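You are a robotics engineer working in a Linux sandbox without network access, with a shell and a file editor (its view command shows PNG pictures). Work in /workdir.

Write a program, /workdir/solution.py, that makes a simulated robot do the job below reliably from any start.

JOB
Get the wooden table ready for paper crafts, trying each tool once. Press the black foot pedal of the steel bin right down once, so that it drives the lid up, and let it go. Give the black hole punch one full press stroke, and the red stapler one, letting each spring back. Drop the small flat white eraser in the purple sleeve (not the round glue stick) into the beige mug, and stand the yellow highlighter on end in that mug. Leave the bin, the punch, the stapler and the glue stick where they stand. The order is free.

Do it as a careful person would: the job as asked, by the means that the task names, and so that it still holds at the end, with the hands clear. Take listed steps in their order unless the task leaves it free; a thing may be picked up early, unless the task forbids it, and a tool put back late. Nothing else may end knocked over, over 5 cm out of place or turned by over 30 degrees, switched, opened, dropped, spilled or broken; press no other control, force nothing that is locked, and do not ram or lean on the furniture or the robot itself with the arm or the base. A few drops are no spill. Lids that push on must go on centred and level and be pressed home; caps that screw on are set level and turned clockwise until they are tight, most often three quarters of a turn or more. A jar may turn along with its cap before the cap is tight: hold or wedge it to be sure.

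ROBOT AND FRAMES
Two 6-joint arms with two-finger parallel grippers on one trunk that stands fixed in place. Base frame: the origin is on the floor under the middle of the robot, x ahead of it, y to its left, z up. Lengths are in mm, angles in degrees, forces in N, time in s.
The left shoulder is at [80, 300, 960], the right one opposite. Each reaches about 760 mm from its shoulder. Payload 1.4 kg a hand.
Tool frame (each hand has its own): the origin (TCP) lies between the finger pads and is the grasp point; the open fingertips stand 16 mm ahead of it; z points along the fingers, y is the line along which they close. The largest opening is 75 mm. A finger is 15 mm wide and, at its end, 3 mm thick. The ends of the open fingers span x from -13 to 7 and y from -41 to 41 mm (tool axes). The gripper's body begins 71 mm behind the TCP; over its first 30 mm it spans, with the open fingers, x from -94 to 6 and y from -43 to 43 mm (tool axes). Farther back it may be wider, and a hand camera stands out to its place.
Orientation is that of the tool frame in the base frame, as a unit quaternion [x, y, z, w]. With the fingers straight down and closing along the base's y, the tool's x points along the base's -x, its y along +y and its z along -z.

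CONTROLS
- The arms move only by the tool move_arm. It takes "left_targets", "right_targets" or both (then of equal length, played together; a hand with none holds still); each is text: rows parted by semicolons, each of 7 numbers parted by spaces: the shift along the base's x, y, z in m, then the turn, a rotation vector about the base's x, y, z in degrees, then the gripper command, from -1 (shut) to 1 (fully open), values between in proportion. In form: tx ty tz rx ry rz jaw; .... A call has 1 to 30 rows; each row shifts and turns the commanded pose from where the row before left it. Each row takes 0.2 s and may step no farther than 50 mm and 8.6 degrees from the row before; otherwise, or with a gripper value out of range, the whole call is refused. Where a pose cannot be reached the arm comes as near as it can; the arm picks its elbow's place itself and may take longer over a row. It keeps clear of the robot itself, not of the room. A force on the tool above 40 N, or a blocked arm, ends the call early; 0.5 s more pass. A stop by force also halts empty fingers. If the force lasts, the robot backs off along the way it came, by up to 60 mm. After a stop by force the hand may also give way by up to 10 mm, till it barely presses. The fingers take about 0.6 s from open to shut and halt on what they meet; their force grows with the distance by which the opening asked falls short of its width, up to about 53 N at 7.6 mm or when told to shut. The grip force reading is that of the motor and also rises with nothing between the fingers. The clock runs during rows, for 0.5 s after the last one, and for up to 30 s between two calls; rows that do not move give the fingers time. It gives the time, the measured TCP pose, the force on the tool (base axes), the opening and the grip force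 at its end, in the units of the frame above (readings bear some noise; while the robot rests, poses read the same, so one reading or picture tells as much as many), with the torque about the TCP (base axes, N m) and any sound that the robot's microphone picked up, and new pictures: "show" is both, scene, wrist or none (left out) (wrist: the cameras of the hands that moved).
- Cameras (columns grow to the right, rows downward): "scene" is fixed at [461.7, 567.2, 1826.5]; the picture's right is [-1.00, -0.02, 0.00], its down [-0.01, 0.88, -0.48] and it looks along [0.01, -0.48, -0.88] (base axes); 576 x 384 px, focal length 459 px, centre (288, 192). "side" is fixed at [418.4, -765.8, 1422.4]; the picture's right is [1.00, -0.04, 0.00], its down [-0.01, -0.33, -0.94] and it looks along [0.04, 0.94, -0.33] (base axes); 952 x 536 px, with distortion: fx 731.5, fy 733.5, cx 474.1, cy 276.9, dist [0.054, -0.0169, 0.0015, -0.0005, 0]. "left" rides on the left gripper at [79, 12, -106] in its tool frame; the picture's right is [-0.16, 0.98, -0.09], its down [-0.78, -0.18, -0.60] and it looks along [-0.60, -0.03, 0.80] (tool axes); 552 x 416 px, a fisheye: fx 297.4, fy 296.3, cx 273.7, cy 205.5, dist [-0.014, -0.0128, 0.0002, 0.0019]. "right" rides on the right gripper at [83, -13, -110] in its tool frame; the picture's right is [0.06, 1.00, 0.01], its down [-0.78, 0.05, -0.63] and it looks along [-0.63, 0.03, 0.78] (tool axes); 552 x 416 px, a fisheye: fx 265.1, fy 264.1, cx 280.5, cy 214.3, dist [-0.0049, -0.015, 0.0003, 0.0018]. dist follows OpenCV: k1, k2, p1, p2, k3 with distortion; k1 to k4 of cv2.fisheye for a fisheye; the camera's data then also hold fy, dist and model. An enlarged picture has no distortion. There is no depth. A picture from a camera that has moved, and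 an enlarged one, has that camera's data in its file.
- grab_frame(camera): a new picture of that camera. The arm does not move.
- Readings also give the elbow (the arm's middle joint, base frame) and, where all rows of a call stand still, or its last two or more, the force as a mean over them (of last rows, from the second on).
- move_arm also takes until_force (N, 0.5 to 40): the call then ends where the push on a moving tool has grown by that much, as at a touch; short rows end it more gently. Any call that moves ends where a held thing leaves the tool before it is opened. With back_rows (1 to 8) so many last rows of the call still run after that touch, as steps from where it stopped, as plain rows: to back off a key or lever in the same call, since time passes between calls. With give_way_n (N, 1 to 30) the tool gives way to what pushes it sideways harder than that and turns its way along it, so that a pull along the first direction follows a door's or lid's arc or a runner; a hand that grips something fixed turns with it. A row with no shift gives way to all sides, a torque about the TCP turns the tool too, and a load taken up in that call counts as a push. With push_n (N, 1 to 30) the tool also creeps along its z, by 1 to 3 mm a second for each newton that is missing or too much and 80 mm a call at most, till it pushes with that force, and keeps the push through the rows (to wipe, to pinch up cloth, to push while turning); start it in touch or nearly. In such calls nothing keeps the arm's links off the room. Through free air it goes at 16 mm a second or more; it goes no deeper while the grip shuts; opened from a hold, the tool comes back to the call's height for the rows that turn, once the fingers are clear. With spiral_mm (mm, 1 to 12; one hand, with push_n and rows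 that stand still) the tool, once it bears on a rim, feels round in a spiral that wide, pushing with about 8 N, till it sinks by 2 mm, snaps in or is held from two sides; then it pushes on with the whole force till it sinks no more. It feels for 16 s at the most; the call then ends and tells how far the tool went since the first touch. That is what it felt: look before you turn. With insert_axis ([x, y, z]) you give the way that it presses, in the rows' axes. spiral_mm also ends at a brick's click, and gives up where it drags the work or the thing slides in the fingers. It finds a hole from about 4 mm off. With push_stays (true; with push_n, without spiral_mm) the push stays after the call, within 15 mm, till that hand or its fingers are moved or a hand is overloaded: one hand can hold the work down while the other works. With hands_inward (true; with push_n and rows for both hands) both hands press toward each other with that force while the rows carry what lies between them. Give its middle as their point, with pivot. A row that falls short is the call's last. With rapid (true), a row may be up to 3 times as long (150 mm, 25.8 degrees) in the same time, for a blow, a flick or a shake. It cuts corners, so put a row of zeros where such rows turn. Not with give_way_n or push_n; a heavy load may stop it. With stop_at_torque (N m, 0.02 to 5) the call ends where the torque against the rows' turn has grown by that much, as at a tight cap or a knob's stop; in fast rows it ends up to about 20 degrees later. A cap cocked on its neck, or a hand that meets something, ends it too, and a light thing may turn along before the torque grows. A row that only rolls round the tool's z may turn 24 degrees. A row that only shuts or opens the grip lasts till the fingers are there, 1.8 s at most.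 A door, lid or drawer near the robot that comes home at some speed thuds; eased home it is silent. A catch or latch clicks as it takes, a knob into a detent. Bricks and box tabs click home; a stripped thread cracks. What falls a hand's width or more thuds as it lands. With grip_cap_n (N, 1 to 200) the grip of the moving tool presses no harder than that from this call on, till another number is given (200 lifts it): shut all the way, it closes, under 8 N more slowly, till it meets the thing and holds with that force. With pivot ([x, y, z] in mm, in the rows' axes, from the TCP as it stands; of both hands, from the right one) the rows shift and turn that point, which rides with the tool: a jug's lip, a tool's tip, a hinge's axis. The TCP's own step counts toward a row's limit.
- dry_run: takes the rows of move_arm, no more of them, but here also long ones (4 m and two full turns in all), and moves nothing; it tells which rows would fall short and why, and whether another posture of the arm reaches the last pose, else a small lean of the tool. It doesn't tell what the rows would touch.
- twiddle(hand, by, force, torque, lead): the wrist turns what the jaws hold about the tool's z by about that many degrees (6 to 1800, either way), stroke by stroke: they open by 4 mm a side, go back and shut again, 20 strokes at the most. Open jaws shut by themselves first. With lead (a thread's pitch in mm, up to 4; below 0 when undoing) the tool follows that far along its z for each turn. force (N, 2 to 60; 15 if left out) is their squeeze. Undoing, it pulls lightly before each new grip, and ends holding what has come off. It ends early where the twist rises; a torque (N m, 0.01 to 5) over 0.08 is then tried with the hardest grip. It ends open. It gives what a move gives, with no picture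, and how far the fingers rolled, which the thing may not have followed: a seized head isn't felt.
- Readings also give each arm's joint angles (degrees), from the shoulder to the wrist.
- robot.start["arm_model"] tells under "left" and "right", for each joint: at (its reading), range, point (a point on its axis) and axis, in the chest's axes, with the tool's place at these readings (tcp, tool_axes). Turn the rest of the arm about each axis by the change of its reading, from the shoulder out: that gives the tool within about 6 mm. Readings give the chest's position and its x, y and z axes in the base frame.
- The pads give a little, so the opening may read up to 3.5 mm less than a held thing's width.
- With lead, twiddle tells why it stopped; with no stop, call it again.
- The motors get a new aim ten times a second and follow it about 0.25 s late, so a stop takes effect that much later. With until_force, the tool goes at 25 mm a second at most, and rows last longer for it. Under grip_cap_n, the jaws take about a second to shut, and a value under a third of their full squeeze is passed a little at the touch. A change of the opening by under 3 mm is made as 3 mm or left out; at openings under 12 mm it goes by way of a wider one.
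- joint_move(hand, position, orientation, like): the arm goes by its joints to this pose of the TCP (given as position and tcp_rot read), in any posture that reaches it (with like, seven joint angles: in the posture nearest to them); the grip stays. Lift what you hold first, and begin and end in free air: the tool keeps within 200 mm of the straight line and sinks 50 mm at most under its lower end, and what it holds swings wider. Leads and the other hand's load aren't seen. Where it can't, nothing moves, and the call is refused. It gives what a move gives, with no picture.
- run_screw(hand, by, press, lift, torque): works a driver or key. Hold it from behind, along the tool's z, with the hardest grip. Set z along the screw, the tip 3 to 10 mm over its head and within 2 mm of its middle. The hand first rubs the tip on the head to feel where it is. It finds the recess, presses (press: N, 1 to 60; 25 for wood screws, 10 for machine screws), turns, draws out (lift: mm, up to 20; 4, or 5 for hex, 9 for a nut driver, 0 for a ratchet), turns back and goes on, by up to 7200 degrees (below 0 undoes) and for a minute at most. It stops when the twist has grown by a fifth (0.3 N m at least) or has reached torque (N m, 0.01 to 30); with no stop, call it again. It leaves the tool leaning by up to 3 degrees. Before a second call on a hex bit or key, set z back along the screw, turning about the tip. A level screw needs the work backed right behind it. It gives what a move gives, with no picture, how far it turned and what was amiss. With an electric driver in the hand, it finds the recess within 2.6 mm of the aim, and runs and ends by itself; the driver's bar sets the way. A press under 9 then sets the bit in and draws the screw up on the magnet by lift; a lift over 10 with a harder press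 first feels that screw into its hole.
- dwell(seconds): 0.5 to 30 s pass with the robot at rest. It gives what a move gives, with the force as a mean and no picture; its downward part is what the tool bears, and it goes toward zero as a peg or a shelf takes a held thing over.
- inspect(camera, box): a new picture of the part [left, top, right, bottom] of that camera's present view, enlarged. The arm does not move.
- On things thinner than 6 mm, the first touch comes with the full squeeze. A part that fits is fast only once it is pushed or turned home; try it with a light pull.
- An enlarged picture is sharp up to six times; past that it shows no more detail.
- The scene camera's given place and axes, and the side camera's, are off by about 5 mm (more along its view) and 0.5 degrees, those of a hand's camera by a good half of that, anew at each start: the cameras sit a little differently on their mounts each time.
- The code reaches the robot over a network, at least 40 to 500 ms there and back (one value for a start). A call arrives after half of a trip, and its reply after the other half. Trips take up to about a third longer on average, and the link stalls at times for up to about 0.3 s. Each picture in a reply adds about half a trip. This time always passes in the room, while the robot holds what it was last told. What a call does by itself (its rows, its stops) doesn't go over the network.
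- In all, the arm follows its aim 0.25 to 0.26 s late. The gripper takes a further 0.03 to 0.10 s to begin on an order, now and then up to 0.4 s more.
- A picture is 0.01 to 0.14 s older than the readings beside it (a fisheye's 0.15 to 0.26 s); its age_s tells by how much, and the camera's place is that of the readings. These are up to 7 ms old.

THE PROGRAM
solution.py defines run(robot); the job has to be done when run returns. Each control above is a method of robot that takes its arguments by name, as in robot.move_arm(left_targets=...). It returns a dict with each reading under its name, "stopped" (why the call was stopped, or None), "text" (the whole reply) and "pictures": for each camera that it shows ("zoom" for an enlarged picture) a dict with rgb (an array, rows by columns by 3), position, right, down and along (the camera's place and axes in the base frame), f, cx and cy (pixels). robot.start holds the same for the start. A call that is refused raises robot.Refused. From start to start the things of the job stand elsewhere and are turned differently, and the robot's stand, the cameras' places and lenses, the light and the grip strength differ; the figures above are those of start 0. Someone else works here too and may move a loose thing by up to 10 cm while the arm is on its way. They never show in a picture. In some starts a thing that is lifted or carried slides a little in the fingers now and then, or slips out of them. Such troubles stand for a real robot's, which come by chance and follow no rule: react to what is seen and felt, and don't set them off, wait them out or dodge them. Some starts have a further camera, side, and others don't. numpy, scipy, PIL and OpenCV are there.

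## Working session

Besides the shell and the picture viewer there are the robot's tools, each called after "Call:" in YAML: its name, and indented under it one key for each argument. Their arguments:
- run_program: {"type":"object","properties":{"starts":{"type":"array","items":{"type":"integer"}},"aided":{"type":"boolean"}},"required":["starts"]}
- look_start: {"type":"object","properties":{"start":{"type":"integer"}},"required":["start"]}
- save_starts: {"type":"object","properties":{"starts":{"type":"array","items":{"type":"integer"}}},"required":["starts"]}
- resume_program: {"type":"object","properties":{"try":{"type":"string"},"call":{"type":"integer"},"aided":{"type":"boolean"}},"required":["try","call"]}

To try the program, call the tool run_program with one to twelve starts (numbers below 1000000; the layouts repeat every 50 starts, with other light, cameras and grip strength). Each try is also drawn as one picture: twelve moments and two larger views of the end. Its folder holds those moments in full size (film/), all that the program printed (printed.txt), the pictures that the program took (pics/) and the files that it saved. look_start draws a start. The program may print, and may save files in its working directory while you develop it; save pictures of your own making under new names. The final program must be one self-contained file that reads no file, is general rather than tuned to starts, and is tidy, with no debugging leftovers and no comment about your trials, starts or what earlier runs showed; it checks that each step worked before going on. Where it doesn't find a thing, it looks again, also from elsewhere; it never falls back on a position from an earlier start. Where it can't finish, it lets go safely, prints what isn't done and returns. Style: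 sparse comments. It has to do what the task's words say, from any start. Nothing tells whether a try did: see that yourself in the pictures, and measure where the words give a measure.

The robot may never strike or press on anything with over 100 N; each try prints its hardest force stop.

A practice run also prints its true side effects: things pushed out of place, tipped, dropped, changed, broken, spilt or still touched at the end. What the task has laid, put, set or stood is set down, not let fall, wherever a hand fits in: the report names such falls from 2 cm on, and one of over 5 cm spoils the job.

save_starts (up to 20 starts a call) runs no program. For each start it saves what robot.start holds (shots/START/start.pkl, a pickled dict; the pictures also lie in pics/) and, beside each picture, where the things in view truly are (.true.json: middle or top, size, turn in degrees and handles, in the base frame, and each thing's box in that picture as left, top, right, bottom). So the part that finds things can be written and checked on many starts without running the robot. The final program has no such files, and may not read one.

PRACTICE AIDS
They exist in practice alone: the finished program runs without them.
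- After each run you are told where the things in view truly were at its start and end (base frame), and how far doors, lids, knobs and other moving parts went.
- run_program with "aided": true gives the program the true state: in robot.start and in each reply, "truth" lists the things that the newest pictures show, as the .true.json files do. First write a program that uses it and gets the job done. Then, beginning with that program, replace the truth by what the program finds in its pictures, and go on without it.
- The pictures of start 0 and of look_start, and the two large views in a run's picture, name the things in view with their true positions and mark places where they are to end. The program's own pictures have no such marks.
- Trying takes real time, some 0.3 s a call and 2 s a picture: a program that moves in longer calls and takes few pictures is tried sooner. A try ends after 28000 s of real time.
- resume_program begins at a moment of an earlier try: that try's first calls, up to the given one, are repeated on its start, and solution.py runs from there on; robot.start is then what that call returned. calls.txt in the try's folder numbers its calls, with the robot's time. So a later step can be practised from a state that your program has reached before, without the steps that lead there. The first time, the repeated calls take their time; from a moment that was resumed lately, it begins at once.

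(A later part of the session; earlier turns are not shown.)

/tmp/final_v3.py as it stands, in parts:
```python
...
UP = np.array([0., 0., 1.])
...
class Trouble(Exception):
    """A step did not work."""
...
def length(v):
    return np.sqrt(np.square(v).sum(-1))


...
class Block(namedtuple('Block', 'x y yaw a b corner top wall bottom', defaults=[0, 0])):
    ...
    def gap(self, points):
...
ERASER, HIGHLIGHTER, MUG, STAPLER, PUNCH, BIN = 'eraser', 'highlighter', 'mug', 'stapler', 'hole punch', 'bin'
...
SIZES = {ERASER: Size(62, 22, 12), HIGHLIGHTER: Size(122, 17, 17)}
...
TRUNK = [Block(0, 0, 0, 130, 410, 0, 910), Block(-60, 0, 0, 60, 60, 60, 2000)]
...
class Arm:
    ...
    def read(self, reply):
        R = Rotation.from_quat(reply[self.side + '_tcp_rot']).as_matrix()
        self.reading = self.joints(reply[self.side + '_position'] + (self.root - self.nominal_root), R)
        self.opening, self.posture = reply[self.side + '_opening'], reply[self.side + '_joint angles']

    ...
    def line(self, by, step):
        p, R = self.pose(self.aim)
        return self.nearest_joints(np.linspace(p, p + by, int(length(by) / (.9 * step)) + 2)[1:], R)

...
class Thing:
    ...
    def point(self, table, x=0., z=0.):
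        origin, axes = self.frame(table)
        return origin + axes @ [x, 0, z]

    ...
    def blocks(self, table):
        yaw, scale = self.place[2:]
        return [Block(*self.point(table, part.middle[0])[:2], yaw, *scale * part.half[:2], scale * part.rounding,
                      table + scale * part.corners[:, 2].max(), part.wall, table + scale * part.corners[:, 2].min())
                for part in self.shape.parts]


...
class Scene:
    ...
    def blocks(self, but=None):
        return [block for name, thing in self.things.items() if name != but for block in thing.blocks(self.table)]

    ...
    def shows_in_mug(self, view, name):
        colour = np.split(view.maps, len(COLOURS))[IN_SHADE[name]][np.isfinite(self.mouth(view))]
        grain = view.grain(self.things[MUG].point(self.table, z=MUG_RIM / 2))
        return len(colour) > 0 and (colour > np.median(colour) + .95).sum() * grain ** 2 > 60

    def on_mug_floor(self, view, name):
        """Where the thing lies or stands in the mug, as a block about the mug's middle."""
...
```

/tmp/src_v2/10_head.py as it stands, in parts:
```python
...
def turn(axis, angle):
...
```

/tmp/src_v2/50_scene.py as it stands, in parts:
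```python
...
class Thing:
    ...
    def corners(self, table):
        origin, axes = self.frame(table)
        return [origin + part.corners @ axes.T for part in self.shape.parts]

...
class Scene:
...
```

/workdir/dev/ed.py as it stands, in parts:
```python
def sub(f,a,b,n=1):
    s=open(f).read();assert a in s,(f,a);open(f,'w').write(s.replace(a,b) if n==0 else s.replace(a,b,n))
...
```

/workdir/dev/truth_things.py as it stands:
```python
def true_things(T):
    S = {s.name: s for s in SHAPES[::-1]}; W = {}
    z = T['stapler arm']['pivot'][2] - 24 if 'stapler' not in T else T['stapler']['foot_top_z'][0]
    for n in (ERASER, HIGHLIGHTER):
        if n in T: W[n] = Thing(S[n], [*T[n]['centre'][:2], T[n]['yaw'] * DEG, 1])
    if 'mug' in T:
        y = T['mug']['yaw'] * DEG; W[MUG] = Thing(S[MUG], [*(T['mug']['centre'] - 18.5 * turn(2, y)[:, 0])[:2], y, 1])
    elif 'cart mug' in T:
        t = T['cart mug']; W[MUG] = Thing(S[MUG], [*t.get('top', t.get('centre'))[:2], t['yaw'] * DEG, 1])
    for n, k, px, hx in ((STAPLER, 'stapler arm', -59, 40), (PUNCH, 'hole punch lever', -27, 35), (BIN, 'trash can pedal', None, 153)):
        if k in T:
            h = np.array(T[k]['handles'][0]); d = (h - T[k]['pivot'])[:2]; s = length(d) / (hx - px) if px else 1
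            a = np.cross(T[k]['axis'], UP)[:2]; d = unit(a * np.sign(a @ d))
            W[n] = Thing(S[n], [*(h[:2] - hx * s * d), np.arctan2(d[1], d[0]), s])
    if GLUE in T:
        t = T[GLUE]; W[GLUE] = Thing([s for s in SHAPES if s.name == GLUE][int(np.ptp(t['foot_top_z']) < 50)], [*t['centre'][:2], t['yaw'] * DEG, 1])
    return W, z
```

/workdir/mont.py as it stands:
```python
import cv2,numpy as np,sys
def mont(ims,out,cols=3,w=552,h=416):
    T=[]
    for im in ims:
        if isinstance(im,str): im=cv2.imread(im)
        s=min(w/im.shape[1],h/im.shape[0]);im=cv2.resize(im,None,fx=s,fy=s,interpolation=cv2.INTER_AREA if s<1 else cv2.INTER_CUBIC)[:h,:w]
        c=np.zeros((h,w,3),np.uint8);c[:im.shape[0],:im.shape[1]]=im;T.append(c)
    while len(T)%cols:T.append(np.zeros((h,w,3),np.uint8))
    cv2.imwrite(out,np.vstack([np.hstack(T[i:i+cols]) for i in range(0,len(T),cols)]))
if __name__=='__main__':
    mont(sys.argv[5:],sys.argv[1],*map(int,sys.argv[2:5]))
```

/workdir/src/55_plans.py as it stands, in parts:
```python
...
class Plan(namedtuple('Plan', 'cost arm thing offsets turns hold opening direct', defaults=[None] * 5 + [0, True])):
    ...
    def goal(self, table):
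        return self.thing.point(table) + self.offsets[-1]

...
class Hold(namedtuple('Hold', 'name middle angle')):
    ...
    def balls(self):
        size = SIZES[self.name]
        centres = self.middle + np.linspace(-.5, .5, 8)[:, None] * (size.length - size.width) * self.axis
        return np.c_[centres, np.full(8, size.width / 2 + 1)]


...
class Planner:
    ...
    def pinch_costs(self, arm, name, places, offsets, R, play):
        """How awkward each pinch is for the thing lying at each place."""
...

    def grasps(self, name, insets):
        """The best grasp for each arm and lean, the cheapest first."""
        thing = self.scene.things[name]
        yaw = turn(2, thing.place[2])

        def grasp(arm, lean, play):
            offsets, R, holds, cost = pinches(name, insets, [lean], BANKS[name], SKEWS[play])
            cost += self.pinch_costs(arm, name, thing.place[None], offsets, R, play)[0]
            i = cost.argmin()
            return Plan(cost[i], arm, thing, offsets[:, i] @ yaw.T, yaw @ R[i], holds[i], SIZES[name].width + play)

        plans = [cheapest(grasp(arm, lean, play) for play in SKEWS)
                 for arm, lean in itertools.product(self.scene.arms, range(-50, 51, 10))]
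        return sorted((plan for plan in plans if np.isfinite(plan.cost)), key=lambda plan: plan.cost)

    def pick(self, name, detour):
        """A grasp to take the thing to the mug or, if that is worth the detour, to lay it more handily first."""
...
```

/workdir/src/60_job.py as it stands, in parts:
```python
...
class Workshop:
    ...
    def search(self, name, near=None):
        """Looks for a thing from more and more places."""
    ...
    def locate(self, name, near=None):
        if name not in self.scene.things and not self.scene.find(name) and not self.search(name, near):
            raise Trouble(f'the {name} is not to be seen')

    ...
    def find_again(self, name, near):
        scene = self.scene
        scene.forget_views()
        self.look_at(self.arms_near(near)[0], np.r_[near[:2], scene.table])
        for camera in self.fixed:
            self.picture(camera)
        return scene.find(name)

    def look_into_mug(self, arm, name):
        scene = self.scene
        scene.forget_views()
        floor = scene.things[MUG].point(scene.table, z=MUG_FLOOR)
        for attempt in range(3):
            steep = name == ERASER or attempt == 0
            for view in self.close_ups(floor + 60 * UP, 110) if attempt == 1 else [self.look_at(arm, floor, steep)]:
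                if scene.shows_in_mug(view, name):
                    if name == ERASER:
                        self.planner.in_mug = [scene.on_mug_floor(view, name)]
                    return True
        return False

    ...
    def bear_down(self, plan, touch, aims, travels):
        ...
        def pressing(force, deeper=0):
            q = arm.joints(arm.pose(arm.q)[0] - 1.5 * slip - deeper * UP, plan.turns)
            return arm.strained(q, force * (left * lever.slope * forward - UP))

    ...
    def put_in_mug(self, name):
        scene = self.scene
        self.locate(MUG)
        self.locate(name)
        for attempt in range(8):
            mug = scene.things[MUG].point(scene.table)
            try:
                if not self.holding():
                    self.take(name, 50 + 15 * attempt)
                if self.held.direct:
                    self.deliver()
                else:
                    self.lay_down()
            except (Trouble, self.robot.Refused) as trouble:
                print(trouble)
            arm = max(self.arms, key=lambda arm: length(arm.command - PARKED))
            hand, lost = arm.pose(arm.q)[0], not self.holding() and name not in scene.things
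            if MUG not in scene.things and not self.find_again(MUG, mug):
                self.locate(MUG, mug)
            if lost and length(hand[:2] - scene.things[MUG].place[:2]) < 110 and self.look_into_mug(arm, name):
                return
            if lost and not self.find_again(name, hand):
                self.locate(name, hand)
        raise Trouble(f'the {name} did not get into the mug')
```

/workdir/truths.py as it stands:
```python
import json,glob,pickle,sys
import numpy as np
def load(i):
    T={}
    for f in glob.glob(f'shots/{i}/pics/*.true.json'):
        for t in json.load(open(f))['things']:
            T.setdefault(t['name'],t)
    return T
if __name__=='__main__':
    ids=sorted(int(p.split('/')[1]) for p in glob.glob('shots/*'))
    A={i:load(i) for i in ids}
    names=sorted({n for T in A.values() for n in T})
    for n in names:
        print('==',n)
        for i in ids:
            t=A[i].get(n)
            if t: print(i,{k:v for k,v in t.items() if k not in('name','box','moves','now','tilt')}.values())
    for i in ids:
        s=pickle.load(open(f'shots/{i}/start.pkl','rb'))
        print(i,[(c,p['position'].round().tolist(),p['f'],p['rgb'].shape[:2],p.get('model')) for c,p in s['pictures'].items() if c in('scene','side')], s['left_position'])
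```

```bash
cd /workdir && rm -rf /tmp/src_v3 && cp -r src /tmp/src_v3 && cat src/*.py | diff - /tmp/final_v3.py && python3 - <<'E'
exec(open('/workdir/dev/ed.py').read())
f='src/55_plans.py'
sub(f,'''    def grasps(self, name, insets):
''','''    def shoves(self, name, p, R, holds):
        """How far each pinch pushes other things, as the closing fingers swing the thing into line."""
        centres = p[:, None] + np.array([hold.balls()[:, :3] for hold in holds]) @ R.swapaxes(1, 2)
        gaps = [block.gap(centres) for block in TRUNK + self.scene.blocks(but=name)]
        return np.maximum(SIZES[name].width / 2 + 4 - np.min(gaps, (0, 2)), 0)

    def grasps(self, name, insets):
''')
sub(f,'''            cost += self.pinch_costs(arm, name, thing.place[None], offsets, R, play)[0]
''','''            cost += self.pinch_costs(arm, name, thing.place[None], offsets, R, play)[0]
            cost += self.shoves(name, thing.point(self.scene.table) + offsets[-1] @ yaw.T, yaw @ R, holds) ** 2 / 2
''')
f='src/60_job.py'
sub(f,'''                if scene.shows_in_mug(view, name):
                    if name == ERASER:
                        self.planner.in_mug = [scene.on_mug_floor(view, name)]
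                    return True
''','''                shown = scene.shows_in_mug(view, name)
                if name == ERASER and (shown or attempt == 0):
                    self.planner.in_mug = [scene.on_mug_floor(view, name)]
                if shown:
                    return True
''')
sub(f,'''            if lost and length(hand[:2] - scene.things[MUG].place[:2]) < 110 and self.look_into_mug(arm, name):
                return
            if lost and not self.find_again(name, hand):
                self.locate(name, hand)
''','''            off_mug = length(hand[:2] - scene.things[MUG].place[:2])
            if lost and off_mug < 110 and self.look_into_mug(arm, name):
                return
            if lost and not self.find_again(name, hand) and not self.search(name, hand):
                if name != ERASER or off_mug > 30:
                    raise Trouble(f'the {name} is not to be seen')
                print(f"the {name} left the hand over the mug and shows nowhere else, so the mug's wall hides it")
                return
''')
sub(f,"force * (left * lever.slope * forward - UP))","force * (left * lever.slope * forward - UP - slip / 70))")
E
./mk.sh; cat dev/ptest.py
```

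```text
1610 solution.py
exec(open('dev/lab.py').read())
def RR(p): return np.reshape(p.turns,(-1,3,3))[-1]
def desc(p): return f"{p.arm.side[0]}{p.cost:.0f}/t{tilt(RR(p)):.0f}" if np.isfinite(p.cost) else 'NONE'
for i in map(int,sys.argv[1:]):
    r=types.SimpleNamespace(start=pickle.load(open(f'shots/{i}/start.pkl','rb')));arms=[Arm(r,s) for s in('left','right')];sc=Scene(arms)
    sc.things,sc.state[0]=true_things(load(i));pl=Planner(sc);o=[];t=time.time()
    if MUG not in sc.things: sc.things[MUG]=Thing(shape_of(MUG),[251,813,162*DEG,1])
    for th in sc.things.values():
        og,ax=th.frame(0);pl.scene.on_table+=th.corners(0)
    for n in []: o.append(n[:3]+':'+desc(pl.press(n)))
    for n in [ERASER]:
      for k in range(3):
        p=pl.pick(n,40+60*k)
        if not np.isfinite(p.cost): o.append(n[:3]+':NONE');break
        s=f"{n[:3]}:{desc(p)} b{np.arcsin(abs(RR(p)[2,1]))/DEG:.0f} l{p.hold.angle/DEG:.0f}{chr(87)*(p.opening>55)}>"
        if p.direct:
            d=pl.deliver(p.arm,p.hold)
            o.append(s+desc(d)+(f" h{(d.offsets[-1]+RR(d)@p.hold.middle)[2]:.0f} a{length((d.offsets[-1]+RR(d)@p.hold.middle)[:2]):.0f} st{np.arcsin(RR(d)[2]@p.hold.axis)/DEG:.0f} bk{np.arcsin(RR(d)[2,1])/DEG:.0f}" if n==ERASER else f" lean{np.arccos(min(1,-RR(d)[2]@p.hold.axis))/DEG:.0f} ft{(d.offsets[-1]+RR(d)@(p.hold.middle+61*p.hold.axis))[:2]@unit(-(RR(d)@p.hold.axis)[:2]):.0f}"));break
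        d=pl.lay(p.arm,p.hold);o.append(s+f'lay{length(d.thing.place[:2]-sc.things[n].place[:2]):.0f}');sc.things[n].place=d.thing.place
      del sc.things[n]
    print(i,*o,f'{time.time()-t:.0f}s',sep=' | ',flush=True)
```

```bash
cd /workdir && cat > dev/near.py <<'E'
exec(open('dev/lab.py').read())
def RR(p): return np.reshape(p.turns,(-1,3,3))[-1]
L=pickle.load(open('runs/043_start431/log.pkl','rb'))
r=types.SimpleNamespace(start=L['start']);arms=[Arm(r,s) for s in('left','right')];sc=Scene(arms)
n=sys.argv[1]
orig=Planner.shoves
for ang,gap,rel in [(192,10,102),(180,3,90),(150,8,80),(110,6,90),(215,12,60),(160,15,120)]:
    sc.things,sc.state[0]=true_things({t['name']:t for t in L['start']['truth']});pl=Planner(sc)
    for th in sc.things.values(): sc.on_table+=th.corners(0)
    m=sc.things[MUG].place[:2];t=sc.things[n]
    if n==HIGHLIGHTER: del sc.things[ERASER]
    for d in range(50,150):
        t.place[:3]=[*(m+d*turn(2,ang*DEG)[:2,0]),(ang+rel)*DEG]
        pts=np.array([t.point(sc.table,x=x) for x in np.linspace(-.5,.5,20)*(SIZES[n].length-SIZES[n].width)])
        if length(pts[:,:2]-m).min()-50-SIZES[n].width/2>gap: break
    o=[]
    for on in (0,1):
        Planner.shoves=orig if on else lambda s,*a:0
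        t0=time.time();p=pl.pick(n,65)
        if not np.isfinite(p.cost): o.append('NONE');continue
        R=RR(p);sh=orig(pl,n,p.goal(sc.table)[None],R[None],[p.hold])[0]
        room=p.arm.room(p.way(sc.table),sc.blocks(n),p.opening).min();ax=R@p.hold.axis
        o.append(f"{p.arm.side[0]} c{p.cost:.0f} skew{(np.arctan2(ax[1],ax[0])/DEG-t.place[2]/DEG+90)%180-90:.0f} lean{p.hold.angle/DEG:.0f} inset{p.hold.middle[0]:.0f} bank{np.arcsin(R[2,1])/DEG:.0f} shove{sh:.0f} room{room:.0f} {p.direct} {time.time()-t0:.0f}s")
    print(ang,gap,rel,*o,sep=' | ',flush=True)
E
(python3 dev/near.py eraser > /tmp/n1 2>&1 & python3 dev/near.py highlighter > /tmp/n2 2>&1; wait); cat /tmp/n1 /tmp/n2
```

```text
192 | 10 | 102 | l c171 skew10 lean-40 inset-12 bank15 shove0 room3 False 23s | l c171 skew10 lean-40 inset-12 bank15 shove0 room3 False 25s
180 | 3 | 90 | l c228 skew-50 lean30 inset13 bank5 shove16 room7 False 21s | l c290 skew-50 lean30 inset13 bank5 shove16 room7 False 20s
150 | 8 | 80 | l c183 skew-10 lean30 inset13 bank15 shove1 room3 False 20s | l c183 skew-10 lean30 inset13 bank15 shove1 room3 False 21s
110 | 6 | 90 | l c248 skew-50 lean-40 inset-12 bank5 shove16 room2 False 15s | l c315 skew-50 lean-40 inset-12 bank5 shove16 room2 False 14s
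215 | 12 | 60 | r c193 skew-30 lean-40 inset0 bank-10 shove1 room2 False 23s | r c193 skew-30 lean-40 inset0 bank-10 shove1 room2 False 22s
160 | 15 | 120 | l c95 skew0 lean20 inset0 bank-10 shove0 room9 True 23s | l c95 skew0 lean20 inset0 bank-10 shove0 room9 True 23s
192 | 10 | 102 | l c25 skew-10 lean30 inset40 bank0 shove0 room18 True 1s | l c25 skew-10 lean30 inset40 bank0 shove0 room18 True 1s
180 | 3 | 90 | l c57 skew10 lean30 inset40 bank-5 shove9 room8 True 1s | l c76 skew0 lean30 inset40 bank-10 shove0 room5 True 1s
150 | 8 | 80 | l c19 skew-0 lean30 inset40 bank5 shove0 room17 True 1s | l c19 skew-0 lean30 inset40 bank5 shove0 room17 True 1s
110 | 6 | 90 | l c143 skew20 lean30 inset40 bank10 shove0 room2 True 5s | l c143 skew20 lean30 inset40 bank10 shove0 room2 True 6s
215 | 12 | 60 | l c117 skew0 lean-20 inset29 bank20 shove0 room11 False 6s | l c117 skew0 lean-20 inset29 bank20 shove0 room11 False 6s
160 | 15 | 120 | l c15 skew0 lean30 inset40 bank0 shove0 room46 True 1s | l c15 skew0 lean30 inset40 bank0 shove0 room46 True 1s
```

Call:
run_program:
  starts: [430,176,236,213,161,420,436,179]
  aided: true

```text
start 430: the program ran to its end; ended at 267 s after 173 calls; force stops 0; side effects: highlighter was dropped, not set down; picture: runs/047_start430/film.png
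truly, at the start (base frame, mm): trash can pedal middle [704.0, -402.0, 944.0], turned to -0.0 degrees (shut 0.0, open 6.0); hole punch lever middle [759.0, 15.0, 960.0], turned to -0.0 degrees (shut 0.0, open 16.0); stapler arm middle [609.0, -68.0, 949.0], turned to -0.0 degrees (shut 0.0, open 9.0); eraser middle [545.0, 50.0, 911.0], turned 116.0 degrees; cart mug top [716.0, 183.0, 910.0], turned 54.0 degrees; highlighter middle [529.0, 308.0, 914.0], turned -29.0 degrees; stapler middle [610.0, -67.0, 922.0], turned -127.0 degrees; mug middle [726.0, 198.0, 955.0], turned 54.0 degrees; trash can middle [813.0, -299.0, 1078.0], turned -47.0 degrees
truly, at the end (base frame, mm): trash can pedal middle [704.0, -402.0, 944.0], turned to -0.0 degrees (shut 0.0, open 6.0); hole punch lever middle [760.0, 16.0, 960.0], turned to -0.0 degrees (shut 0.0, open 16.0); stapler arm middle [609.0, -68.0, 949.0], turned to -0.0 degrees (shut 0.0, open 9.0); eraser middle [723.0, 187.0, 916.0], turned -136.0 degrees; cart mug top [715.0, 182.0, 910.0], turned 56.0 degrees; highlighter middle [712.0, 174.0, 963.0], turned 141.0 degrees; stapler middle [610.0, -67.0, 922.0], turned -127.0 degrees
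truly, parts that move: trash can pedal turns from 0 (shut) to 6 (open) degrees: -0 at the start, -0 to 6.5 on the way, -0 at the end; hole punch lever turns from 0 (shut) to 16 (open) degrees: -0 at the start, -0 to 16 on the way, -0 at the end; stapler arm turns from 0 (shut) to 9 (open) degrees: -0 at the start, -0 to 9 on the way, -0 at the end; trash can lid turns from 0 (shut) to 94 (open) degrees: -0 at the start, -0 to 11.5 on the way, -0 at the end
the highlighter did not go into the mug
the left arm stopped in row 9 (left hand): the held thing left the tool; the commanded pose is now the measured one
Done.

start 176: the program ran to its end; ended at 230 s after 135 calls; force stops 0; side effects: none; picture: runs/047_start176/film.png
truly, at the start (base frame, mm): trash can pedal middle [684.0, -456.0, 945.0], turned to -0.0 degrees (shut 0.0, open 6.0); hole punch lever middle [807.0, -114.0, 962.0], turned to -0.0 degrees (shut 0.0, open 16.0); stapler arm middle [651.0, -179.0, 947.0], turned to -0.0 degrees (shut 0.0, open 9.0); eraser middle [593.0, -82.0, 912.0], turned -177.0 degrees; cart mug top [716.0, 20.0, 911.0], turned -10.0 degrees; highlighter middle [698.0, 244.0, 915.0], turned -43.0 degrees; mug middle [734.0, 17.0, 956.0], turned -10.0 degrees
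truly, at the end (base frame, mm): trash can pedal middle [684.0, -456.0, 945.0], turned to -0.0 degrees (shut 0.0, open 6.0); hole punch lever middle [807.0, -114.0, 962.0], turned to -0.0 degrees (shut 0.0, open 16.0); stapler arm middle [652.0, -180.0, 947.0], turned to -0.0 degrees (shut 0.0, open 9.0); eraser middle [722.0, 19.0, 917.0], turned -151.0 degrees; cart mug top [716.0, 20.0, 911.0], turned -10.0 degrees; highlighter middle [696.0, 18.0, 968.0], turned 50.0 degrees; stapler middle [652.0, -178.0, 922.0], turned -105.0 degrees
truly, parts that move: trash can pedal turns from 0 (shut) to 6 (open) degrees: -0 at the start, -0 to 6.5 on the way, -0 at the end; hole punch lever turns from 0 (shut) to 16 (open) degrees: -0 at the start, -0 to 16 on the way, -0 at the end; stapler arm turns from 0 (shut) to 9 (open) degrees: -0 at the start, -0 to 9 on the way, -0 at the end; trash can lid turns from 0 (shut) to 94 (open) degrees: -0 at the start, -0 to 11.9 on the way, -0 at the end
Done.

start 236: the program ran to its end; ended at 241 s after 156 calls; force stops 0; side effects: none; picture: runs/047_start236/film.png
truly, at the start (base frame, mm): trash can pedal middle [571.0, -283.0, 943.0], turned to -0.0 degrees (shut 0.0, open 6.0); hole punch lever middle [772.0, 26.0, 960.0], turned to -0.0 degrees (shut 0.0, open 16.0); stapler arm middle [629.0, -42.0, 944.0], turned to -0.0 degrees (shut 0.0, open 9.0); eraser middle [549.0, 67.0, 910.0], turned 86.0 degrees; cart mug top [695.0, 164.0, 909.0], turned -133.0 degrees; highlighter middle [586.0, 254.0, 913.0], turned 111.0 degrees; mug middle [683.0, 150.0, 954.0], turned -133.0 degrees; stapler middle [630.0, -41.0, 920.0], turned -149.0 degrees; trash can middle [721.0, -275.0, 1077.0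], turned -87.0 degrees
truly, at the end (base frame, mm): trash can pedal middle [571.0, -283.0, 943.0], turned to -0.0 degrees (shut 0.0, open 6.0); hole punch lever middle [773.0, 26.0, 960.0], turned to -0.0 degrees (shut 0.0, open 16.0); stapler arm middle [629.0, -42.0, 944.0], turned to -0.0 degrees (shut 0.0, open 9.0); eraser middle [703.0, 152.0, 915.0], turned -164.0 degrees; cart mug top [695.0, 164.0, 909.0], turned -133.0 degrees; highlighter middle [693.0, 182.0, 970.0], turned -23.0 degrees; stapler middle [630.0, -41.0, 920.0], turned -149.0 degrees; trash can middle [721.0, -275.0, 1077.0], turned -87.0 degrees; mug middle [683.0, 150.0, 954.0], turned -133.0 degrees
truly, parts that move: trash can pedal turns from 0 (shut) to 6 (open) degrees: -0 at the start, -0 to 6.5 on the way, -0 at the end; hole punch lever turns from 0 (shut) to 16 (open) degrees: -0 at the start, -0 to 16 on the way, -0 at the end; stapler arm turns from 0 (shut) to 9 (open) degrees: -0 at the start, -0 to 9 on the way, -0 at the end; trash can lid turns from 0 (shut) to 94 (open) degrees: -0 at the start, -0 to 18.1 on the way, -0 at the end
Done.

start 213: the program ran to its end; ended at 291 s after 162 calls; force stops 0; side effects: none; picture: runs/047_start213/film.png
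truly, at the start (base frame, mm): trash can pedal middle [532.0, -417.0, 939.0], turned to -0.0 degrees (shut 0.0, open 6.0); hole punch lever middle [695.0, -63.0, 954.0], turned to -0.0 degrees (shut 0.0, open 16.0); stapler arm middle [520.0, -141.0, 940.0], turned to -0.0 degrees (shut 0.0, open 9.0); eraser middle [453.0, -28.0, 906.0], turned 54.0 degrees; cart mug top [590.0, 95.0, 905.0], turned 81.0 degrees; highlighter middle [532.0, 273.0, 908.0], turned -19.0 degrees; mug middle [593.0, 113.0, 950.0], turned 81.0 degrees; stapler middle [521.0, -140.0, 916.0], turned -119.0 degrees; trash can middle [648.0, -321.0, 1072.0], turned -50.0 degrees
truly, at the end (base frame, mm): trash can pedal middle [532.0, -417.0, 939.0], turned to -0.0 degrees (shut 0.0, open 6.0); hole punch lever middle [696.0, -64.0, 954.0], turned to -0.0 degrees (shut 0.0, open 16.0); stapler arm middle [520.0, -141.0, 940.0], turned to -0.0 degrees (shut 0.0, open 9.0); eraser middle [596.0, 88.0, 911.0], turned -146.0 degrees; cart mug top [590.0, 95.0, 905.0], turned 81.0 degrees; highlighter middle [573.0, 104.0, 966.0], turned -34.0 degrees; stapler middle [521.0, -140.0, 916.0], turned -119.0 degrees; trash can middle [648.0, -321.0, 1072.0], turned -50.0 degrees; mug middle [593.0, 113.0, 950.0], turned 81.0 degrees; trash can lid middle [647.0, -322.0, 1263.0], turned to -0.0 degrees (shut 0.0, open 94.0)
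truly, parts that move: trash can pedal turns from 0 (shut) to 6 (open) degrees: -0 at the start, -0 to 6.5 on the way, -0 at the end; hole punch lever turns from 0 (shut) to 16 (open) degrees: -0 at the start, -0 to 16 on the way, -0 at the end; stapler arm turns from 0 (shut) to 9 (open) degrees: -0 at the start, -0 to 9 on the way, -0 at the end; trash can lid turns from 0 (shut) to 94 (open) degrees: -0 at the start, -0 to 16 on the way, -0 at the end
Done.

start 161: the program ran to its end; ended at 258 s after 151 calls; force stops 0; side effects: none; picture: runs/047_start161/film.png
truly, at the start (base frame, mm): trash can pedal middle [663.0, 21.0, 938.0], turned to -0.0 degrees (shut 0.0, open 6.0); hole punch lever middle [695.0, 108.0, 955.0], turned to -0.0 degrees (shut 0.0, open 16.0); stapler arm middle [546.0, 48.0, 937.0], turned to -0.0 degrees (shut 0.0, open 9.0); eraser middle [488.0, 182.0, 904.0], turned -55.0 degrees; cart mug top [593.0, 256.0, 904.0], turned 38.0 degrees; highlighter middle [562.0, 407.0, 907.0], turned -122.0 degrees; mug middle [608.0, 267.0, 949.0], turned 38.0 degrees; stapler middle [545.0, 50.0, 913.0], turned -71.0 degrees; trash can middle [752.0, -100.0, 1071.0], turned -144.0 degrees; hole punch middle [700.0, 116.0, 917.0], turned -31.0 degrees
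truly, at the end (base frame, mm): trash can pedal middle [663.0, 21.0, 938.0], turned to -0.0 degrees (shut 0.0, open 6.0); hole punch lever middle [695.0, 108.0, 955.0], turned to -0.0 degrees (shut 0.0, open 16.0); stapler arm middle [546.0, 48.0, 937.0], turned to -0.0 degrees (shut 0.0, open 9.0); eraser middle [600.0, 266.0, 909.0], turned -32.0 degrees; cart mug top [593.0, 256.0, 904.0], turned 38.0 degrees; highlighter middle [606.0, 243.0, 961.0], turned -16.0 degrees; mug middle [608.0, 267.0, 949.0], turned 38.0 degrees; stapler middle [545.0, 50.0, 913.0], turned -71.0 degrees
truly, parts that move: trash can pedal turns from 0 (shut) to 6 (open) degrees: -0 at the start, -0 to 6.5 on the way, -0 at the end; hole punch lever turns from 0 (shut) to 16 (open) degrees: -0 at the start, -0 to 16 on the way, -0 at the end; stapler arm turns from 0 (shut) to 9 (open) degrees: -0 at the start, -0 to 9 on the way, -0 at the end; trash can lid turns from 0 (shut) to 94 (open) degrees: -0 at the start, -0 to 33.6 on the way, -0 at the end
Done.

start 420: the program ran to its end; ended at 255 s after 144 calls; force stops 0; side effects: none; picture: runs/047_start420/film.png
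truly, at the start (base frame, mm): trash can pedal middle [651.0, -351.0, 937.0], turned to -0.0 degrees (shut 0.0, open 6.0); hole punch lever middle [771.0, 64.0, 952.0], turned to -0.0 degrees (shut 0.0, open 16.0); stapler arm middle [613.0, -9.0, 938.0], turned to -0.0 degrees (shut 0.0, open 9.0); eraser middle [542.0, 136.0, 904.0], turned 11.0 degrees; cart mug top [728.0, 297.0, 903.0], turned -172.0 degrees; highlighter middle [586.0, 413.0, 907.0], turned 38.0 degrees; mug middle [710.0, 294.0, 948.0], turned -172.0 degrees; stapler middle [613.0, -8.0, 914.0], turned -114.0 degrees
truly, at the end (base frame, mm): trash can pedal middle [651.0, -351.0, 937.0], turned to -0.0 degrees (shut 0.0, open 6.0); hole punch lever middle [771.0, 65.0, 952.0], turned to -0.0 degrees (shut 0.0, open 16.0); stapler arm middle [613.0, -9.0, 938.0], turned to -0.0 degrees (shut 0.0, open 9.0); eraser middle [734.0, 300.0, 909.0], turned -15.0 degrees; cart mug top [728.0, 297.0, 903.0], turned -172.0 degrees; highlighter middle [723.0, 283.0, 964.0], turned 87.0 degrees; stapler middle [613.0, -8.0, 914.0], turned -114.0 degrees; mug middle [710.0, 294.0, 948.0], turned -172.0 degrees
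truly, parts that move: trash can pedal turns from 0 (shut) to 6 (open) degrees: -0 at the start, -0 to 6.5 on the way, -0 at the end; hole punch lever turns from 0 (shut) to 16 (open) degrees: -0 at the start, -0 to 16 on the way, -0 at the end; stapler arm turns from 0 (shut) to 9 (open) degrees: -0 at the start, -0 to 9 on the way, -0 at the end; trash can lid turns from 0 (shut) to 94 (open) degrees: -0 at the start, -0 to 22.4 on the way, -0 at the end
Done.

start 436: the program ran to its end; ended at 249 s after 146 calls; force stops 0; side effects: none; picture: runs/047_start436/film.png
truly, at the start (base frame, mm): trash can pedal middle [571.0, -283.0, 943.0], turned to -0.0 degrees (shut 0.0, open 6.0); hole punch lever middle [772.0, 26.0, 960.0], turned to -0.0 degrees (shut 0.0, open 16.0); stapler arm middle [629.0, -42.0, 944.0], turned to -0.0 degrees (shut 0.0, open 9.0); eraser middle [549.0, 67.0, 910.0], turned 86.0 degrees; cart mug top [695.0, 164.0, 909.0], turned -133.0 degrees; highlighter middle [586.0, 254.0, 913.0], turned 111.0 degrees; mug middle [683.0, 150.0, 954.0], turned -133.0 degrees; stapler middle [630.0, -41.0, 920.0], turned -149.0 degrees; trash can middle [721.0, -275.0, 1077.0], turned -87.0 degrees
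truly, at the end (base frame, mm): trash can pedal middle [571.0, -283.0, 943.0], turned to -0.0 degrees (shut 0.0, open 6.0); hole punch lever middle [773.0, 26.0, 960.0], turned to -0.0 degrees (shut 0.0, open 16.0); stapler arm middle [629.0, -42.0, 944.0], turned to -0.0 degrees (shut 0.0, open 9.0); eraser middle [696.0, 156.0, 915.0], turned -161.0 degrees; cart mug top [695.0, 164.0, 909.0], turned -133.0 degrees; highlighter middle [688.0, 180.0, 970.0], turned -4.0 degrees; stapler middle [630.0, -41.0, 920.0], turned -149.0 degrees; mug middle [683.0, 150.0, 954.0], turned -133.0 degrees; trash can middle [721.0, -275.0, 1077.0], turned -87.0 degrees
truly, parts that move: trash can pedal turns from 0 (shut) to 6 (open) degrees: -0 at the start, -0 to 6.5 on the way, -0 at the end; hole punch lever turns from 0 (shut) to 16 (open) degrees: -0 at the start, -0 to 16 on the way, -0 at the end; stapler arm turns from 0 (shut) to 9 (open) degrees: -0 at the start, -0 to 9 on the way, -0 at the end; trash can lid turns from 0 (shut) to 94 (open) degrees: -0 at the start, -0 to 21.2 on the way, -0 at the end
Done.

start 179: the program ran to its end; ended at 267 s after 173 calls; force stops 0; side effects: none; picture: runs/047_start179/film.png
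truly, at the start (base frame, mm): trash can pedal middle [600.0, -344.0, 948.0], turned to -0.0 degrees (shut 0.0, open 6.0); hole punch lever middle [709.0, -78.0, 963.0], turned to -0.0 degrees (shut 0.0, open 16.0); stapler arm middle [560.0, -151.0, 948.0], turned to -0.0 degrees (shut 0.0, open 9.0); eraser middle [516.0, -8.0, 914.0], turned -63.0 degrees; cart mug top [576.0, 154.0, 914.0], turned 148.0 degrees; highlighter middle [673.0, 259.0, 917.0], turned -152.0 degrees; mug middle [561.0, 164.0, 959.0], turned 148.0 degrees; stapler middle [561.0, -150.0, 924.0], turned -105.0 degrees
truly, at the end (base frame, mm): trash can pedal middle [600.0, -344.0, 948.0], turned to -0.0 degrees (shut 0.0, open 6.0); hole punch lever middle [709.0, -78.0, 963.0], turned to -0.0 degrees (shut 0.0, open 16.0); stapler arm middle [560.0, -151.0, 948.0], turned to -0.0 degrees (shut 0.0, open 9.0); eraser middle [578.0, 144.0, 919.0], turned 9.0 degrees; cart mug top [576.0, 154.0, 914.0], turned 148.0 degrees; highlighter middle [579.0, 174.0, 975.0], turned 31.0 degrees; stapler middle [561.0, -150.0, 924.0], turned -105.0 degrees; mug middle [561.0, 164.0, 959.0], turned 148.0 degrees
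truly, parts that move: trash can pedal turns from 0 (shut) to 6 (open) degrees: -0 at the start, -0 to 6.5 on the way, -0 at the end; hole punch lever turns from 0 (shut) to 16 (open) degrees: -0 at the start, -0 to 16 on the way, -0 at the end; stapler arm turns from 0 (shut) to 9 (open) degrees: -0 at the start, -0 to 9 on the way, -0 at the end; trash can lid turns from 0 (shut) to 94 (open) degrees: -0 at the start, -0 to 23.9 on the way, -0 at the end
Done.
```

```bash
cd /workdir && awk '/plan highlighter/{p=1} p' runs/047_start430/notes.txt | cut -c1-230; grep "on floor" runs/047*/notes.txt | cut -c1-150; python3 dev/drift.py 47 | grep -v "^[0-9]* [0-9]* [0-9]* \[" | tail -12
```

```text
[114|25] plan highlighter left cost 92 tilt 30 bank 0 30 True [  20.6   22.3  102.9   43.6  -28.  -113. ]
[115|25]    at [-7.5  3.7 26.3] rot 1 lag 1 aimz -5 open 44.5 [-3.3, -0.4, 1.4] 
[116|25]    at [0.4 0.8 1.3] rot 1 lag 1 aimz -8 open 44.6 [2.1, 3.1, 4.3] 
[117|25]    at [0.4 0.8 1. ] rot 1 lag 1 aimz -11 open 44.6 [0.9, 3.5, 4.3] 
[118|25]    at [0.3 0.7 1. ] rot 1 lag 1 aimz -13 open 44.6 [-0.4, 5.1, 5.7] 
[120|26]       truth highlighter [529.0, 308.0, 914.0] -> [512.0, 270.0, 914.0] -69.0 167 [903.0, 925.0]
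[120|26]    at [ 0.8 -2.5  0.6] rot 2 lag 2 aimz -13 open 15.1 [-2.7, 0.0, 3.5] 
[121|26]       truth highlighter [512.0, 270.0, 914.0] -> [500.0, 281.0, 960.0] -69.0 170 [950.0, 971.0]
[121|26]    at [-15.8   2.8  50.1] rot 1 lag 1 aimz 8 open 15.0 [-0.4, -0.3, -2.6] 
[122|26]       truth highlighter [500.0, 281.0, 960.0] -> [698.0, 214.0, 1075.0] 45.0 81 [1015.0, 1136.0]
[125|28] in place mug True {'sta': 1, 'mug': 1, 'hol': 2, 'bin': 1, 'glu': 1, 'nap': 0} err(1,2,-2,0)
[125|28] plan mug left cost 38 tilt 58 bank 1 30 True [-7.4 48.7 43.6 30.3 -5.7  5.3]
[126|28] ODD 4.32 times; it has an f, cx and cy of its own
[127|29] ODD 4.31 times; it has an f, cx and cy of its own
[127|30] in hand highlighter [39.8  0.  32.1] 30 -> [27.5  0.  23.9] 28 true [52.9 19.5 41.7]
[128|30]       truth highlighter [698.0, 214.0, 1075.0] -> [723.0, 189.0, 1068.0] 22.0 75 [1010.0, 1127.0]
[131|32] in place mug True {'sta': 1, 'mug': 1, 'hol': 1, 'bin': 1, 'glu': 1, 'nap': 0} err(1,2,-2,0)
[131|32] plan mug left cost 87 tilt 64 bank -1 28 True [ -6.1  58.3  33.7  25.9 -21.7  10.3]
[132|32] ODD 4.36 times; it has an f, cx and cy of its own
[133|33] ODD 4.35 times; it has an f, cx and cy of its own
[133|34] in hand highlighter [27.5  0.  23.9] 28 -> [24.8  0.  26.6] 34 true [52.5 16.5 41.6]
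[134|34]       truth highlighter [723.0, 189.0, 1068.0] -> [719.0, 191.0, 1052.0] 22.0 77 [993.0, 1111.0]
[137|36] in place mug True {'sta': 1, 'mug': 1, 'hol': 1, 'bin': 2, 'glu': 2, 'nap': 1} err(1,2,-2,0)
[137|36] plan mug left cost 92 tilt 63 bank -2 34 True [ -5.9  55.5  38.1  25.7 -22.4   9.8]
[138|36] ODD 4.36 times; it has an f, cx and cy of its own
[139|37] ODD 4.35 times; it has an f, cx and cy of its own
[139|38] in hand highlighter [24.8  0.  26.6] 34 -> [24.8  0.  26.6] 34 true [52.8 15.9 42. ]
[139|38] STAND lean [-5.5  5.5] at top [-19.8   7.9] foot [ 16.  -24.    6.2] closing [ 0.5  0.9 -0. ] mug [715.6 185.1] holds 34 34
[140|38]       truth highlighter [718.0, 191.0, 1052.0] -> [737.0, 182.0, 981.0] 40.0 87 [921.0, 1042.0]
[140|38]    at [ 0.   3.4 39. ] rot 5 lag 3 aimz -25 open 14.8 [-10.9, 0.9, -1.8] 
[141|38]       truth highlighter [737.0, 182.0, 981.0] -> [744.0, 174.0, 980.0] 70.0 98 [919.0, 1041.0]
[141|38]    at [ -0.7 -15.1  34.9] rot 12 lag 10 aimz -60 open 14.4 [5.0, -0.6, 5.7] 
[142|38]    at [ -1.5 -13.3  34.7] rot 13 lag 11 aimz -60 open 14.4 [6.7, -2.9, 6.6] 
[143|38]       truth highlighter [743.0, 174.0, 980.0] -> [741.0, 176.0, 980.0] 62.0 96 [920.0, 1041.0]
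[143|38]    at [-1.5 -8.5 34.9] rot 13 lag 11 aimz -60 open 14.4 [7.1, -2.4, 6.1] 
[144|38]       truth highlighter [741.0, 176.0, 980.0] -> [738.0, 177.0, 980.0] 55.0 93 [920.0, 1040.0]
[144|38]    at [-1.9 -3.1 34.7] rot 13 lag 11 aimz -59 open 14.6 [4.8, -2.3, 5.3] 
[145|38]       truth highlighter [738.0, 177.0, 980.0] -> [732.0, 182.0, 980.0] 38.0 85 [920.0, 1040.0]
[145|38]    at [-1.5 10.3 36.9] rot 7 lag 5 aimz -31 open 14.3 [-8.7, 0.6, -1.2] 
[148|40]       truth highlighter [732.0, 182.0, 980.0] -> [716.0, 193.0, 1044.0] 29.0 80 [985.0, 1104.0]
[148|40] TROUBLE the highlighter did not go into the mug
[152|42] in place mug True {'sta': 1, 'mug': 1, 'hol': 1, 'bin': 2, 'glu': 2, 'nap': 1} err(1,2,-2,0)
[152|42] plan mug left cost 92 tilt 63 bank -2 34 True [ -5.9  55.6  38.   25.8 -22.4   9.8]
[153|42] ODD 4.36 times; it has an f, cx and cy of its own
[154|43] ODD 4.38 times; it has an f, cx and cy of its own
[154|44] in hand highlighter [24.8  0.  26.6] 34 -> [26.8  0.  24.6] 30 true [55.4 16.5 40.2]
[155|44]       truth highlighter [716.0, 193.0, 1044.0] -> [720.0, 199.0, 1055.0] 33.0 78 [994.0, 1117.0]
[158|46] in place mug True {'sta': 1, 'mug': 1, 'hol': 1, 'bin': 1, 'glu': 1, 'nap': 1} err(0,2,-2,0)
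[158|46] plan mug left cost 94 tilt 62 bank -5 30 True [-8.1 59.2 30.2 29.3 -8.6 -1.3]
[159|46] ODD 4.36 times; it has an f, cx and cy of its own
[160|47] ODD 4.39 times; it has an f, cx and cy of its own
[160|48] in hand highlighter [26.8  0.  24.6] 30 -> [28.7  0.  22.4] 25 true [54.7 19.7 38.6]
[161|48]       truth highlighter [720.0, 199.0, 1055.0] -> [726.0, 190.0, 1065.0] 16.0 74 [1005.0, 1125.0]
[164|50] in place mug True {'sta': 1, 'mug': 1, 'hol': 1, 'bin': 1, 'glu': 1, 'nap': 1} err(-0,2,-2,0)
[164|50] plan mug left cost 83 tilt 67 bank -5 25 True [ -4.5  56.7  39.1  19.4 -25.3   6.2]
[165|50] ODD 4.36 times; it has an f, cx and cy of its own
[166|51] ODD 4.39 times; it has an f, cx and cy of its own
[166|52] in hand highlighter [28.7  0.  22.4] 25 -> [26.2  0.  25.3] 32 true [54.3 16.6 38.9]
[166|52] STAND lean [-0.   5.5] at top [-14.5   8. ] foot [ 20.  -20.    5.8] closing [ 0.5  0.9 -0.1] mug [715. 185.] holds 25 32
[167|52]       truth highlighter [726.0, 190.0, 1065.0] -> [712.0, 174.0, 963.0] 141.0 56 [908.0, 1019.0]
[167|52] ODD stopped in row 9 (left hand): the held thing left the tool; the commanded pose is now the measured one
[169|52] TROUBLE the left arm stopped in row 9 (left hand): the held thing left the tool; the commanded pose is now the measured one
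[172|53] shows highlighter True
runs/047_start161/notes.txt:[114|23] on floor [  5.3  10.5 330. ] true [  6.6  10.4 328. ] eye [ -3.   22.  316.2]
runs/047_start176/notes.txt:[104|24] on floor [  6.2   1.1 210. ] true [  6.2  -1.2 209. ] eye [-152.2  -96.2  274.2]
runs/047_start179/notes.txt:[114|24] on floor [ 2.6 -8.4 10. ] true [  1.3 -10.2   9. ] eye [ -0.3  23.9 310.5]
runs/047_start213/notes.txt:[112|24] on floor [  5.5  -8.9 220. ] true [  5.9  -6.7 214. ] eye [-35.3  38.7 322.5]
runs/047_start236/notes.txt:[123|28] on floor [  9.3 -10.7 190. ] true [  7.4 -11.5 196. ] eye [-163.9    5.3  352.5]
runs/047_start420/notes.txt:[115|29] on floor [  0.5   3.4 340. ] true [  4.7   3.4 345. ] eye [ -78.5 -103.5  246. ]
runs/047_start430/notes.txt:[109|23] on floor [  6.3   1.4 220. ] true [  8.9   2.  221. ] eye [-147.1  -25.3  266.6]
runs/047_start436/notes.txt:[116|27] on floor [  0.6  -6.1 200. ] true [  0.4  -7.5 199. ] eye [-75.2 -82.1 236.6]
stapler 8
 tilt bank first_along last_along across x y lag F hx hy open
[ 37.7 -21.6  -0.   -6.6   3.5  -1.4   6.5  32.5  25.1   0.5  -0.7   0. ]
[ 6.8 14.9  1.4  1.7  1.9  3.4  2.7  4.   2.4  0.5  0.2  0. ]
047_start176 [ 45.  -21.    1.8 -10.    7.1   1.2  12.2  30.   21.    0.5  -0.9   0. ] False
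047_start236 [ 41.  -36.   -1.3  -8.2   3.7  -6.6   6.1  35.   24.9   0.9  -0.3   0. ] False
047_start213 [ 24.9 -12.   -0.1  -6.5   5.1  -1.7   8.1  23.   23.5   0.8  -0.6   0. ] False
047_start430 [ 45.  -30.   -2.8  -6.8   4.4  -4.1   7.   35.   26.5   0.9  -0.5   0. ] False
047_start436 [ 41.  -36.   -0.4  -6.6   3.5  -4.6   5.9  35.   24.7   0.9  -0.4   0. ] False
047_start420 [ 40.  -38.    0.3  -6.1   1.5   2.    5.9  36.   28.1  -0.1  -1.    0. ] False
047_start179 [35.   0.   0.6 -4.5  1.6 -1.3  4.6 32.  23.5  0.6 -0.8  0. ] False
047_start161 [29.9  0.   1.7 -4.4  1.3  4.   2.2 34.  28.5 -0.7 -0.7  0. ] False
```

```bash
cd /workdir && cat > dev/grips.py <<'E'
import glob,re,sys,numpy as np
np.set_printoptions(precision=0,suppress=True)
rows=[]
for f in sorted(glob.glob('runs/0*/notes.txt')):
    if int(f[5:8])<int(sys.argv[1]): continue
    import pickle
    L=open(f).read().split('\n');yaw=None;first=False;plan=None
    for l in L:
        m=re.search(r'find highlighter \[(.*?)\]',l)
        m=re.search(r'plan highlighter (\w+) cost (\d+) tilt (\d+) bank (-?\d+) (-?\d+) (\w+)',l)
        if m: plan=m.groups();first=True;mv=None
        m=re.search(r'truth highlighter \[(.*?)\] -> \[(.*?)\]',l)
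        if m and first and mv is None:
            a,b=(np.array(eval(x)) for x in m.groups());mv=np.hypot(*(b-a)[:2]) if abs(b[2]-a[2])<8 else 0
        m=re.search(r'in hand highlighter \[(.*?)\] (-?\d+) -> \[(.*?)\] (-?\d+) true \[(.*?)\]',l)
        if m and first:
            first=False;a,b,t=(np.array(m[i].split(),float) for i in (1,3,5));an=np.radians(int(m[2]));ax=np.array([np.cos(an),0,np.sin(an)])
            rows.append((mv or 0,f[5:-10],plan,round((t-a)@ax),round(t[1]),round((b-a)@ax),int(m[4])-int(m[2])))
for r in sorted(rows)[::-1][:int(sys.argv[2])]: print(round(r[0]),*r[1:])
X=np.array([r[3:5] for r in rows if r[0]<5]);print(len(rows),len(X),X.mean(0),X.std(0),np.sort(X[:,0]))
E
python3 dev/grips.py 22 26; for f in $(grep -l "held thing left" runs/0[2-4]*/notes.txt); do echo -n "$f: "; grep -B12 "ODD.*held thing left" $f | grep "plan \|STAND\|truth [eh]\|ODD.*held" | tail -3 | cut -c1-110 | sed 's/  */ /g' | tr '\n' '|' | cut -c1-260; echo; done
```

```text
42 047_start430 ('left', '92', '30', '0', '30', 'True') 16 20 -15 -2
40 028_start220 ('left', '92', '20', '0', '20', 'True') 12 -6 0 -3
28 047_start420 ('left', '104', '30', '0', '30', 'True') 5 -2 0 2
25 043_start430 ('left', '69', '30', '0', '30', 'True') 11 2 0 3
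22 023_start83 ('left', '80', '30', '0', '30', 'True') 5 -2 2 3
21 036_start410 ('left', '79', '30', '5', '30', 'True') 12 -2 0 0
21 043_start431 ('left', '86', '28', '-20', '20', 'True') 9 1 1 -3
20 027_start167 ('left', '58', '31', '10', '30', 'True') 12 -1 0 -2
20 026_start181 ('left', '100', '18', '15', '10', 'True') -1 1 0 2
17 039_start402 ('left', '69', '30', '5', '30', 'True') 9 1 -1 3
17 030_start251 ('left', '45', '21', '5', '20', 'True') 2 1 -1 4
16 039_start410 ('left', '81', '30', '0', '30', 'True') 2 -1 0 3
16 030_start252 ('left', '87', '30', '5', '30', 'True') 9 1 -1 3
15 028_start230 ('left', '84', '30', '5', '30', 'True') 4 0 -1 4
14 030_start262 ('left', '48', '31', '-10', '30', 'True') 6 1 -1 4
13 025_start176 ('left', '94', '25', '-15', '20', 'True') 0 0 0 0
13 022_start80 ('left', '107', '30', '5', '30', 'True') 1 1 0 2
13 028_start200 ('left', '61', '30', '0', '30', 'True') -3 -2 0 3
13 028_start210 ('left', '80', '30', '5', '30', 'True') 4 0 -1 3
13 024_start152 ('left', '82', '30', '5', '30', 'True') 7 -1 0 2
13 023_start80 ('left', '98', '30', '5', '30', 'True') -1 1 -1 3
13 022_start86 ('left', '72', '31', '-10', '30', 'True') -1 1 -1 3
13 022_start51 ('left', '65', '30', '0', '30', 'True') 0 -2 9 3
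12 023_start100 ('left', '54', '20', '0', '20', 'True') 2 -2 0 3
12 047_start176 ('left', '119', '33', '-15', '30', 'True') 2 1 0 0
11 036_start333 ('left', '57', '30', '0', '30', 'True') -1 0 0 2
107 41 [1. 0.] [2. 2.] [-4 -3 -2 -1 -1 -1 -1 -1 -1 -1 -1 -1 -1  0  0  0  0  0  0  0  1  1  1  1
  1  1  1  2  2  2  2  2  2  2  2  2  2  3  3  4  4]
runs/022_start86/notes.txt: 
runs/023_start100/notes.txt: 
runs/023_start123/notes.txt: 
runs/023_start86/notes.txt: 
runs/024_start163/notes.txt: 
runs/026_start159/notes.txt: 
runs/026_start187/notes.txt: 
runs/027_start159/notes.txt: 
runs/030_start254/notes.txt: 
runs/036_start372/notes.txt: 
runs/039_start365/notes.txt: [124|26] truth highlighter [535.0, 249.0, 918.0] -> [545.0, 246.0, 918.0] 84.0 0 [909.0, 927.0]|[125|26] truth highlighter [545.0, 246.0, 918.0] -> [566.0, 248.0, 918.0] 85.0 126 [906.0, 930.0]|[125|26] ODD stopped in row 5 (left hand): the held thing left the

runs/039_start372/notes.txt: [112|27] plan highlighter left cost 128 tilt 41 bank 10 -40 False [ 1.1 60.8 36. 42.3 -4.1 20.1]|[123|28] truth highlighter [718.0, 307.0, 903.0] -> [708.0, 309.0, 902.0] -16.0 18 [892.0, 913.0]|[123|28] ODD stopped in row 5 (left hand): the held thing left th

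runs/047_start430/notes.txt: [166|52] STAND lean [-0. 5.5] at top [-14.5 8. ] foot [ 20. -20. 5.8] closing [ 0.5 0.9 -0.1] mug [71|[167|52] truth highlighter [726.0, 190.0, 1065.0] -> [712.0, 174.0, 963.0] 141.0 56 [908.0, 1019.0]|[167|52] ODD stopped in row 9 (left hand): the held thing 
```

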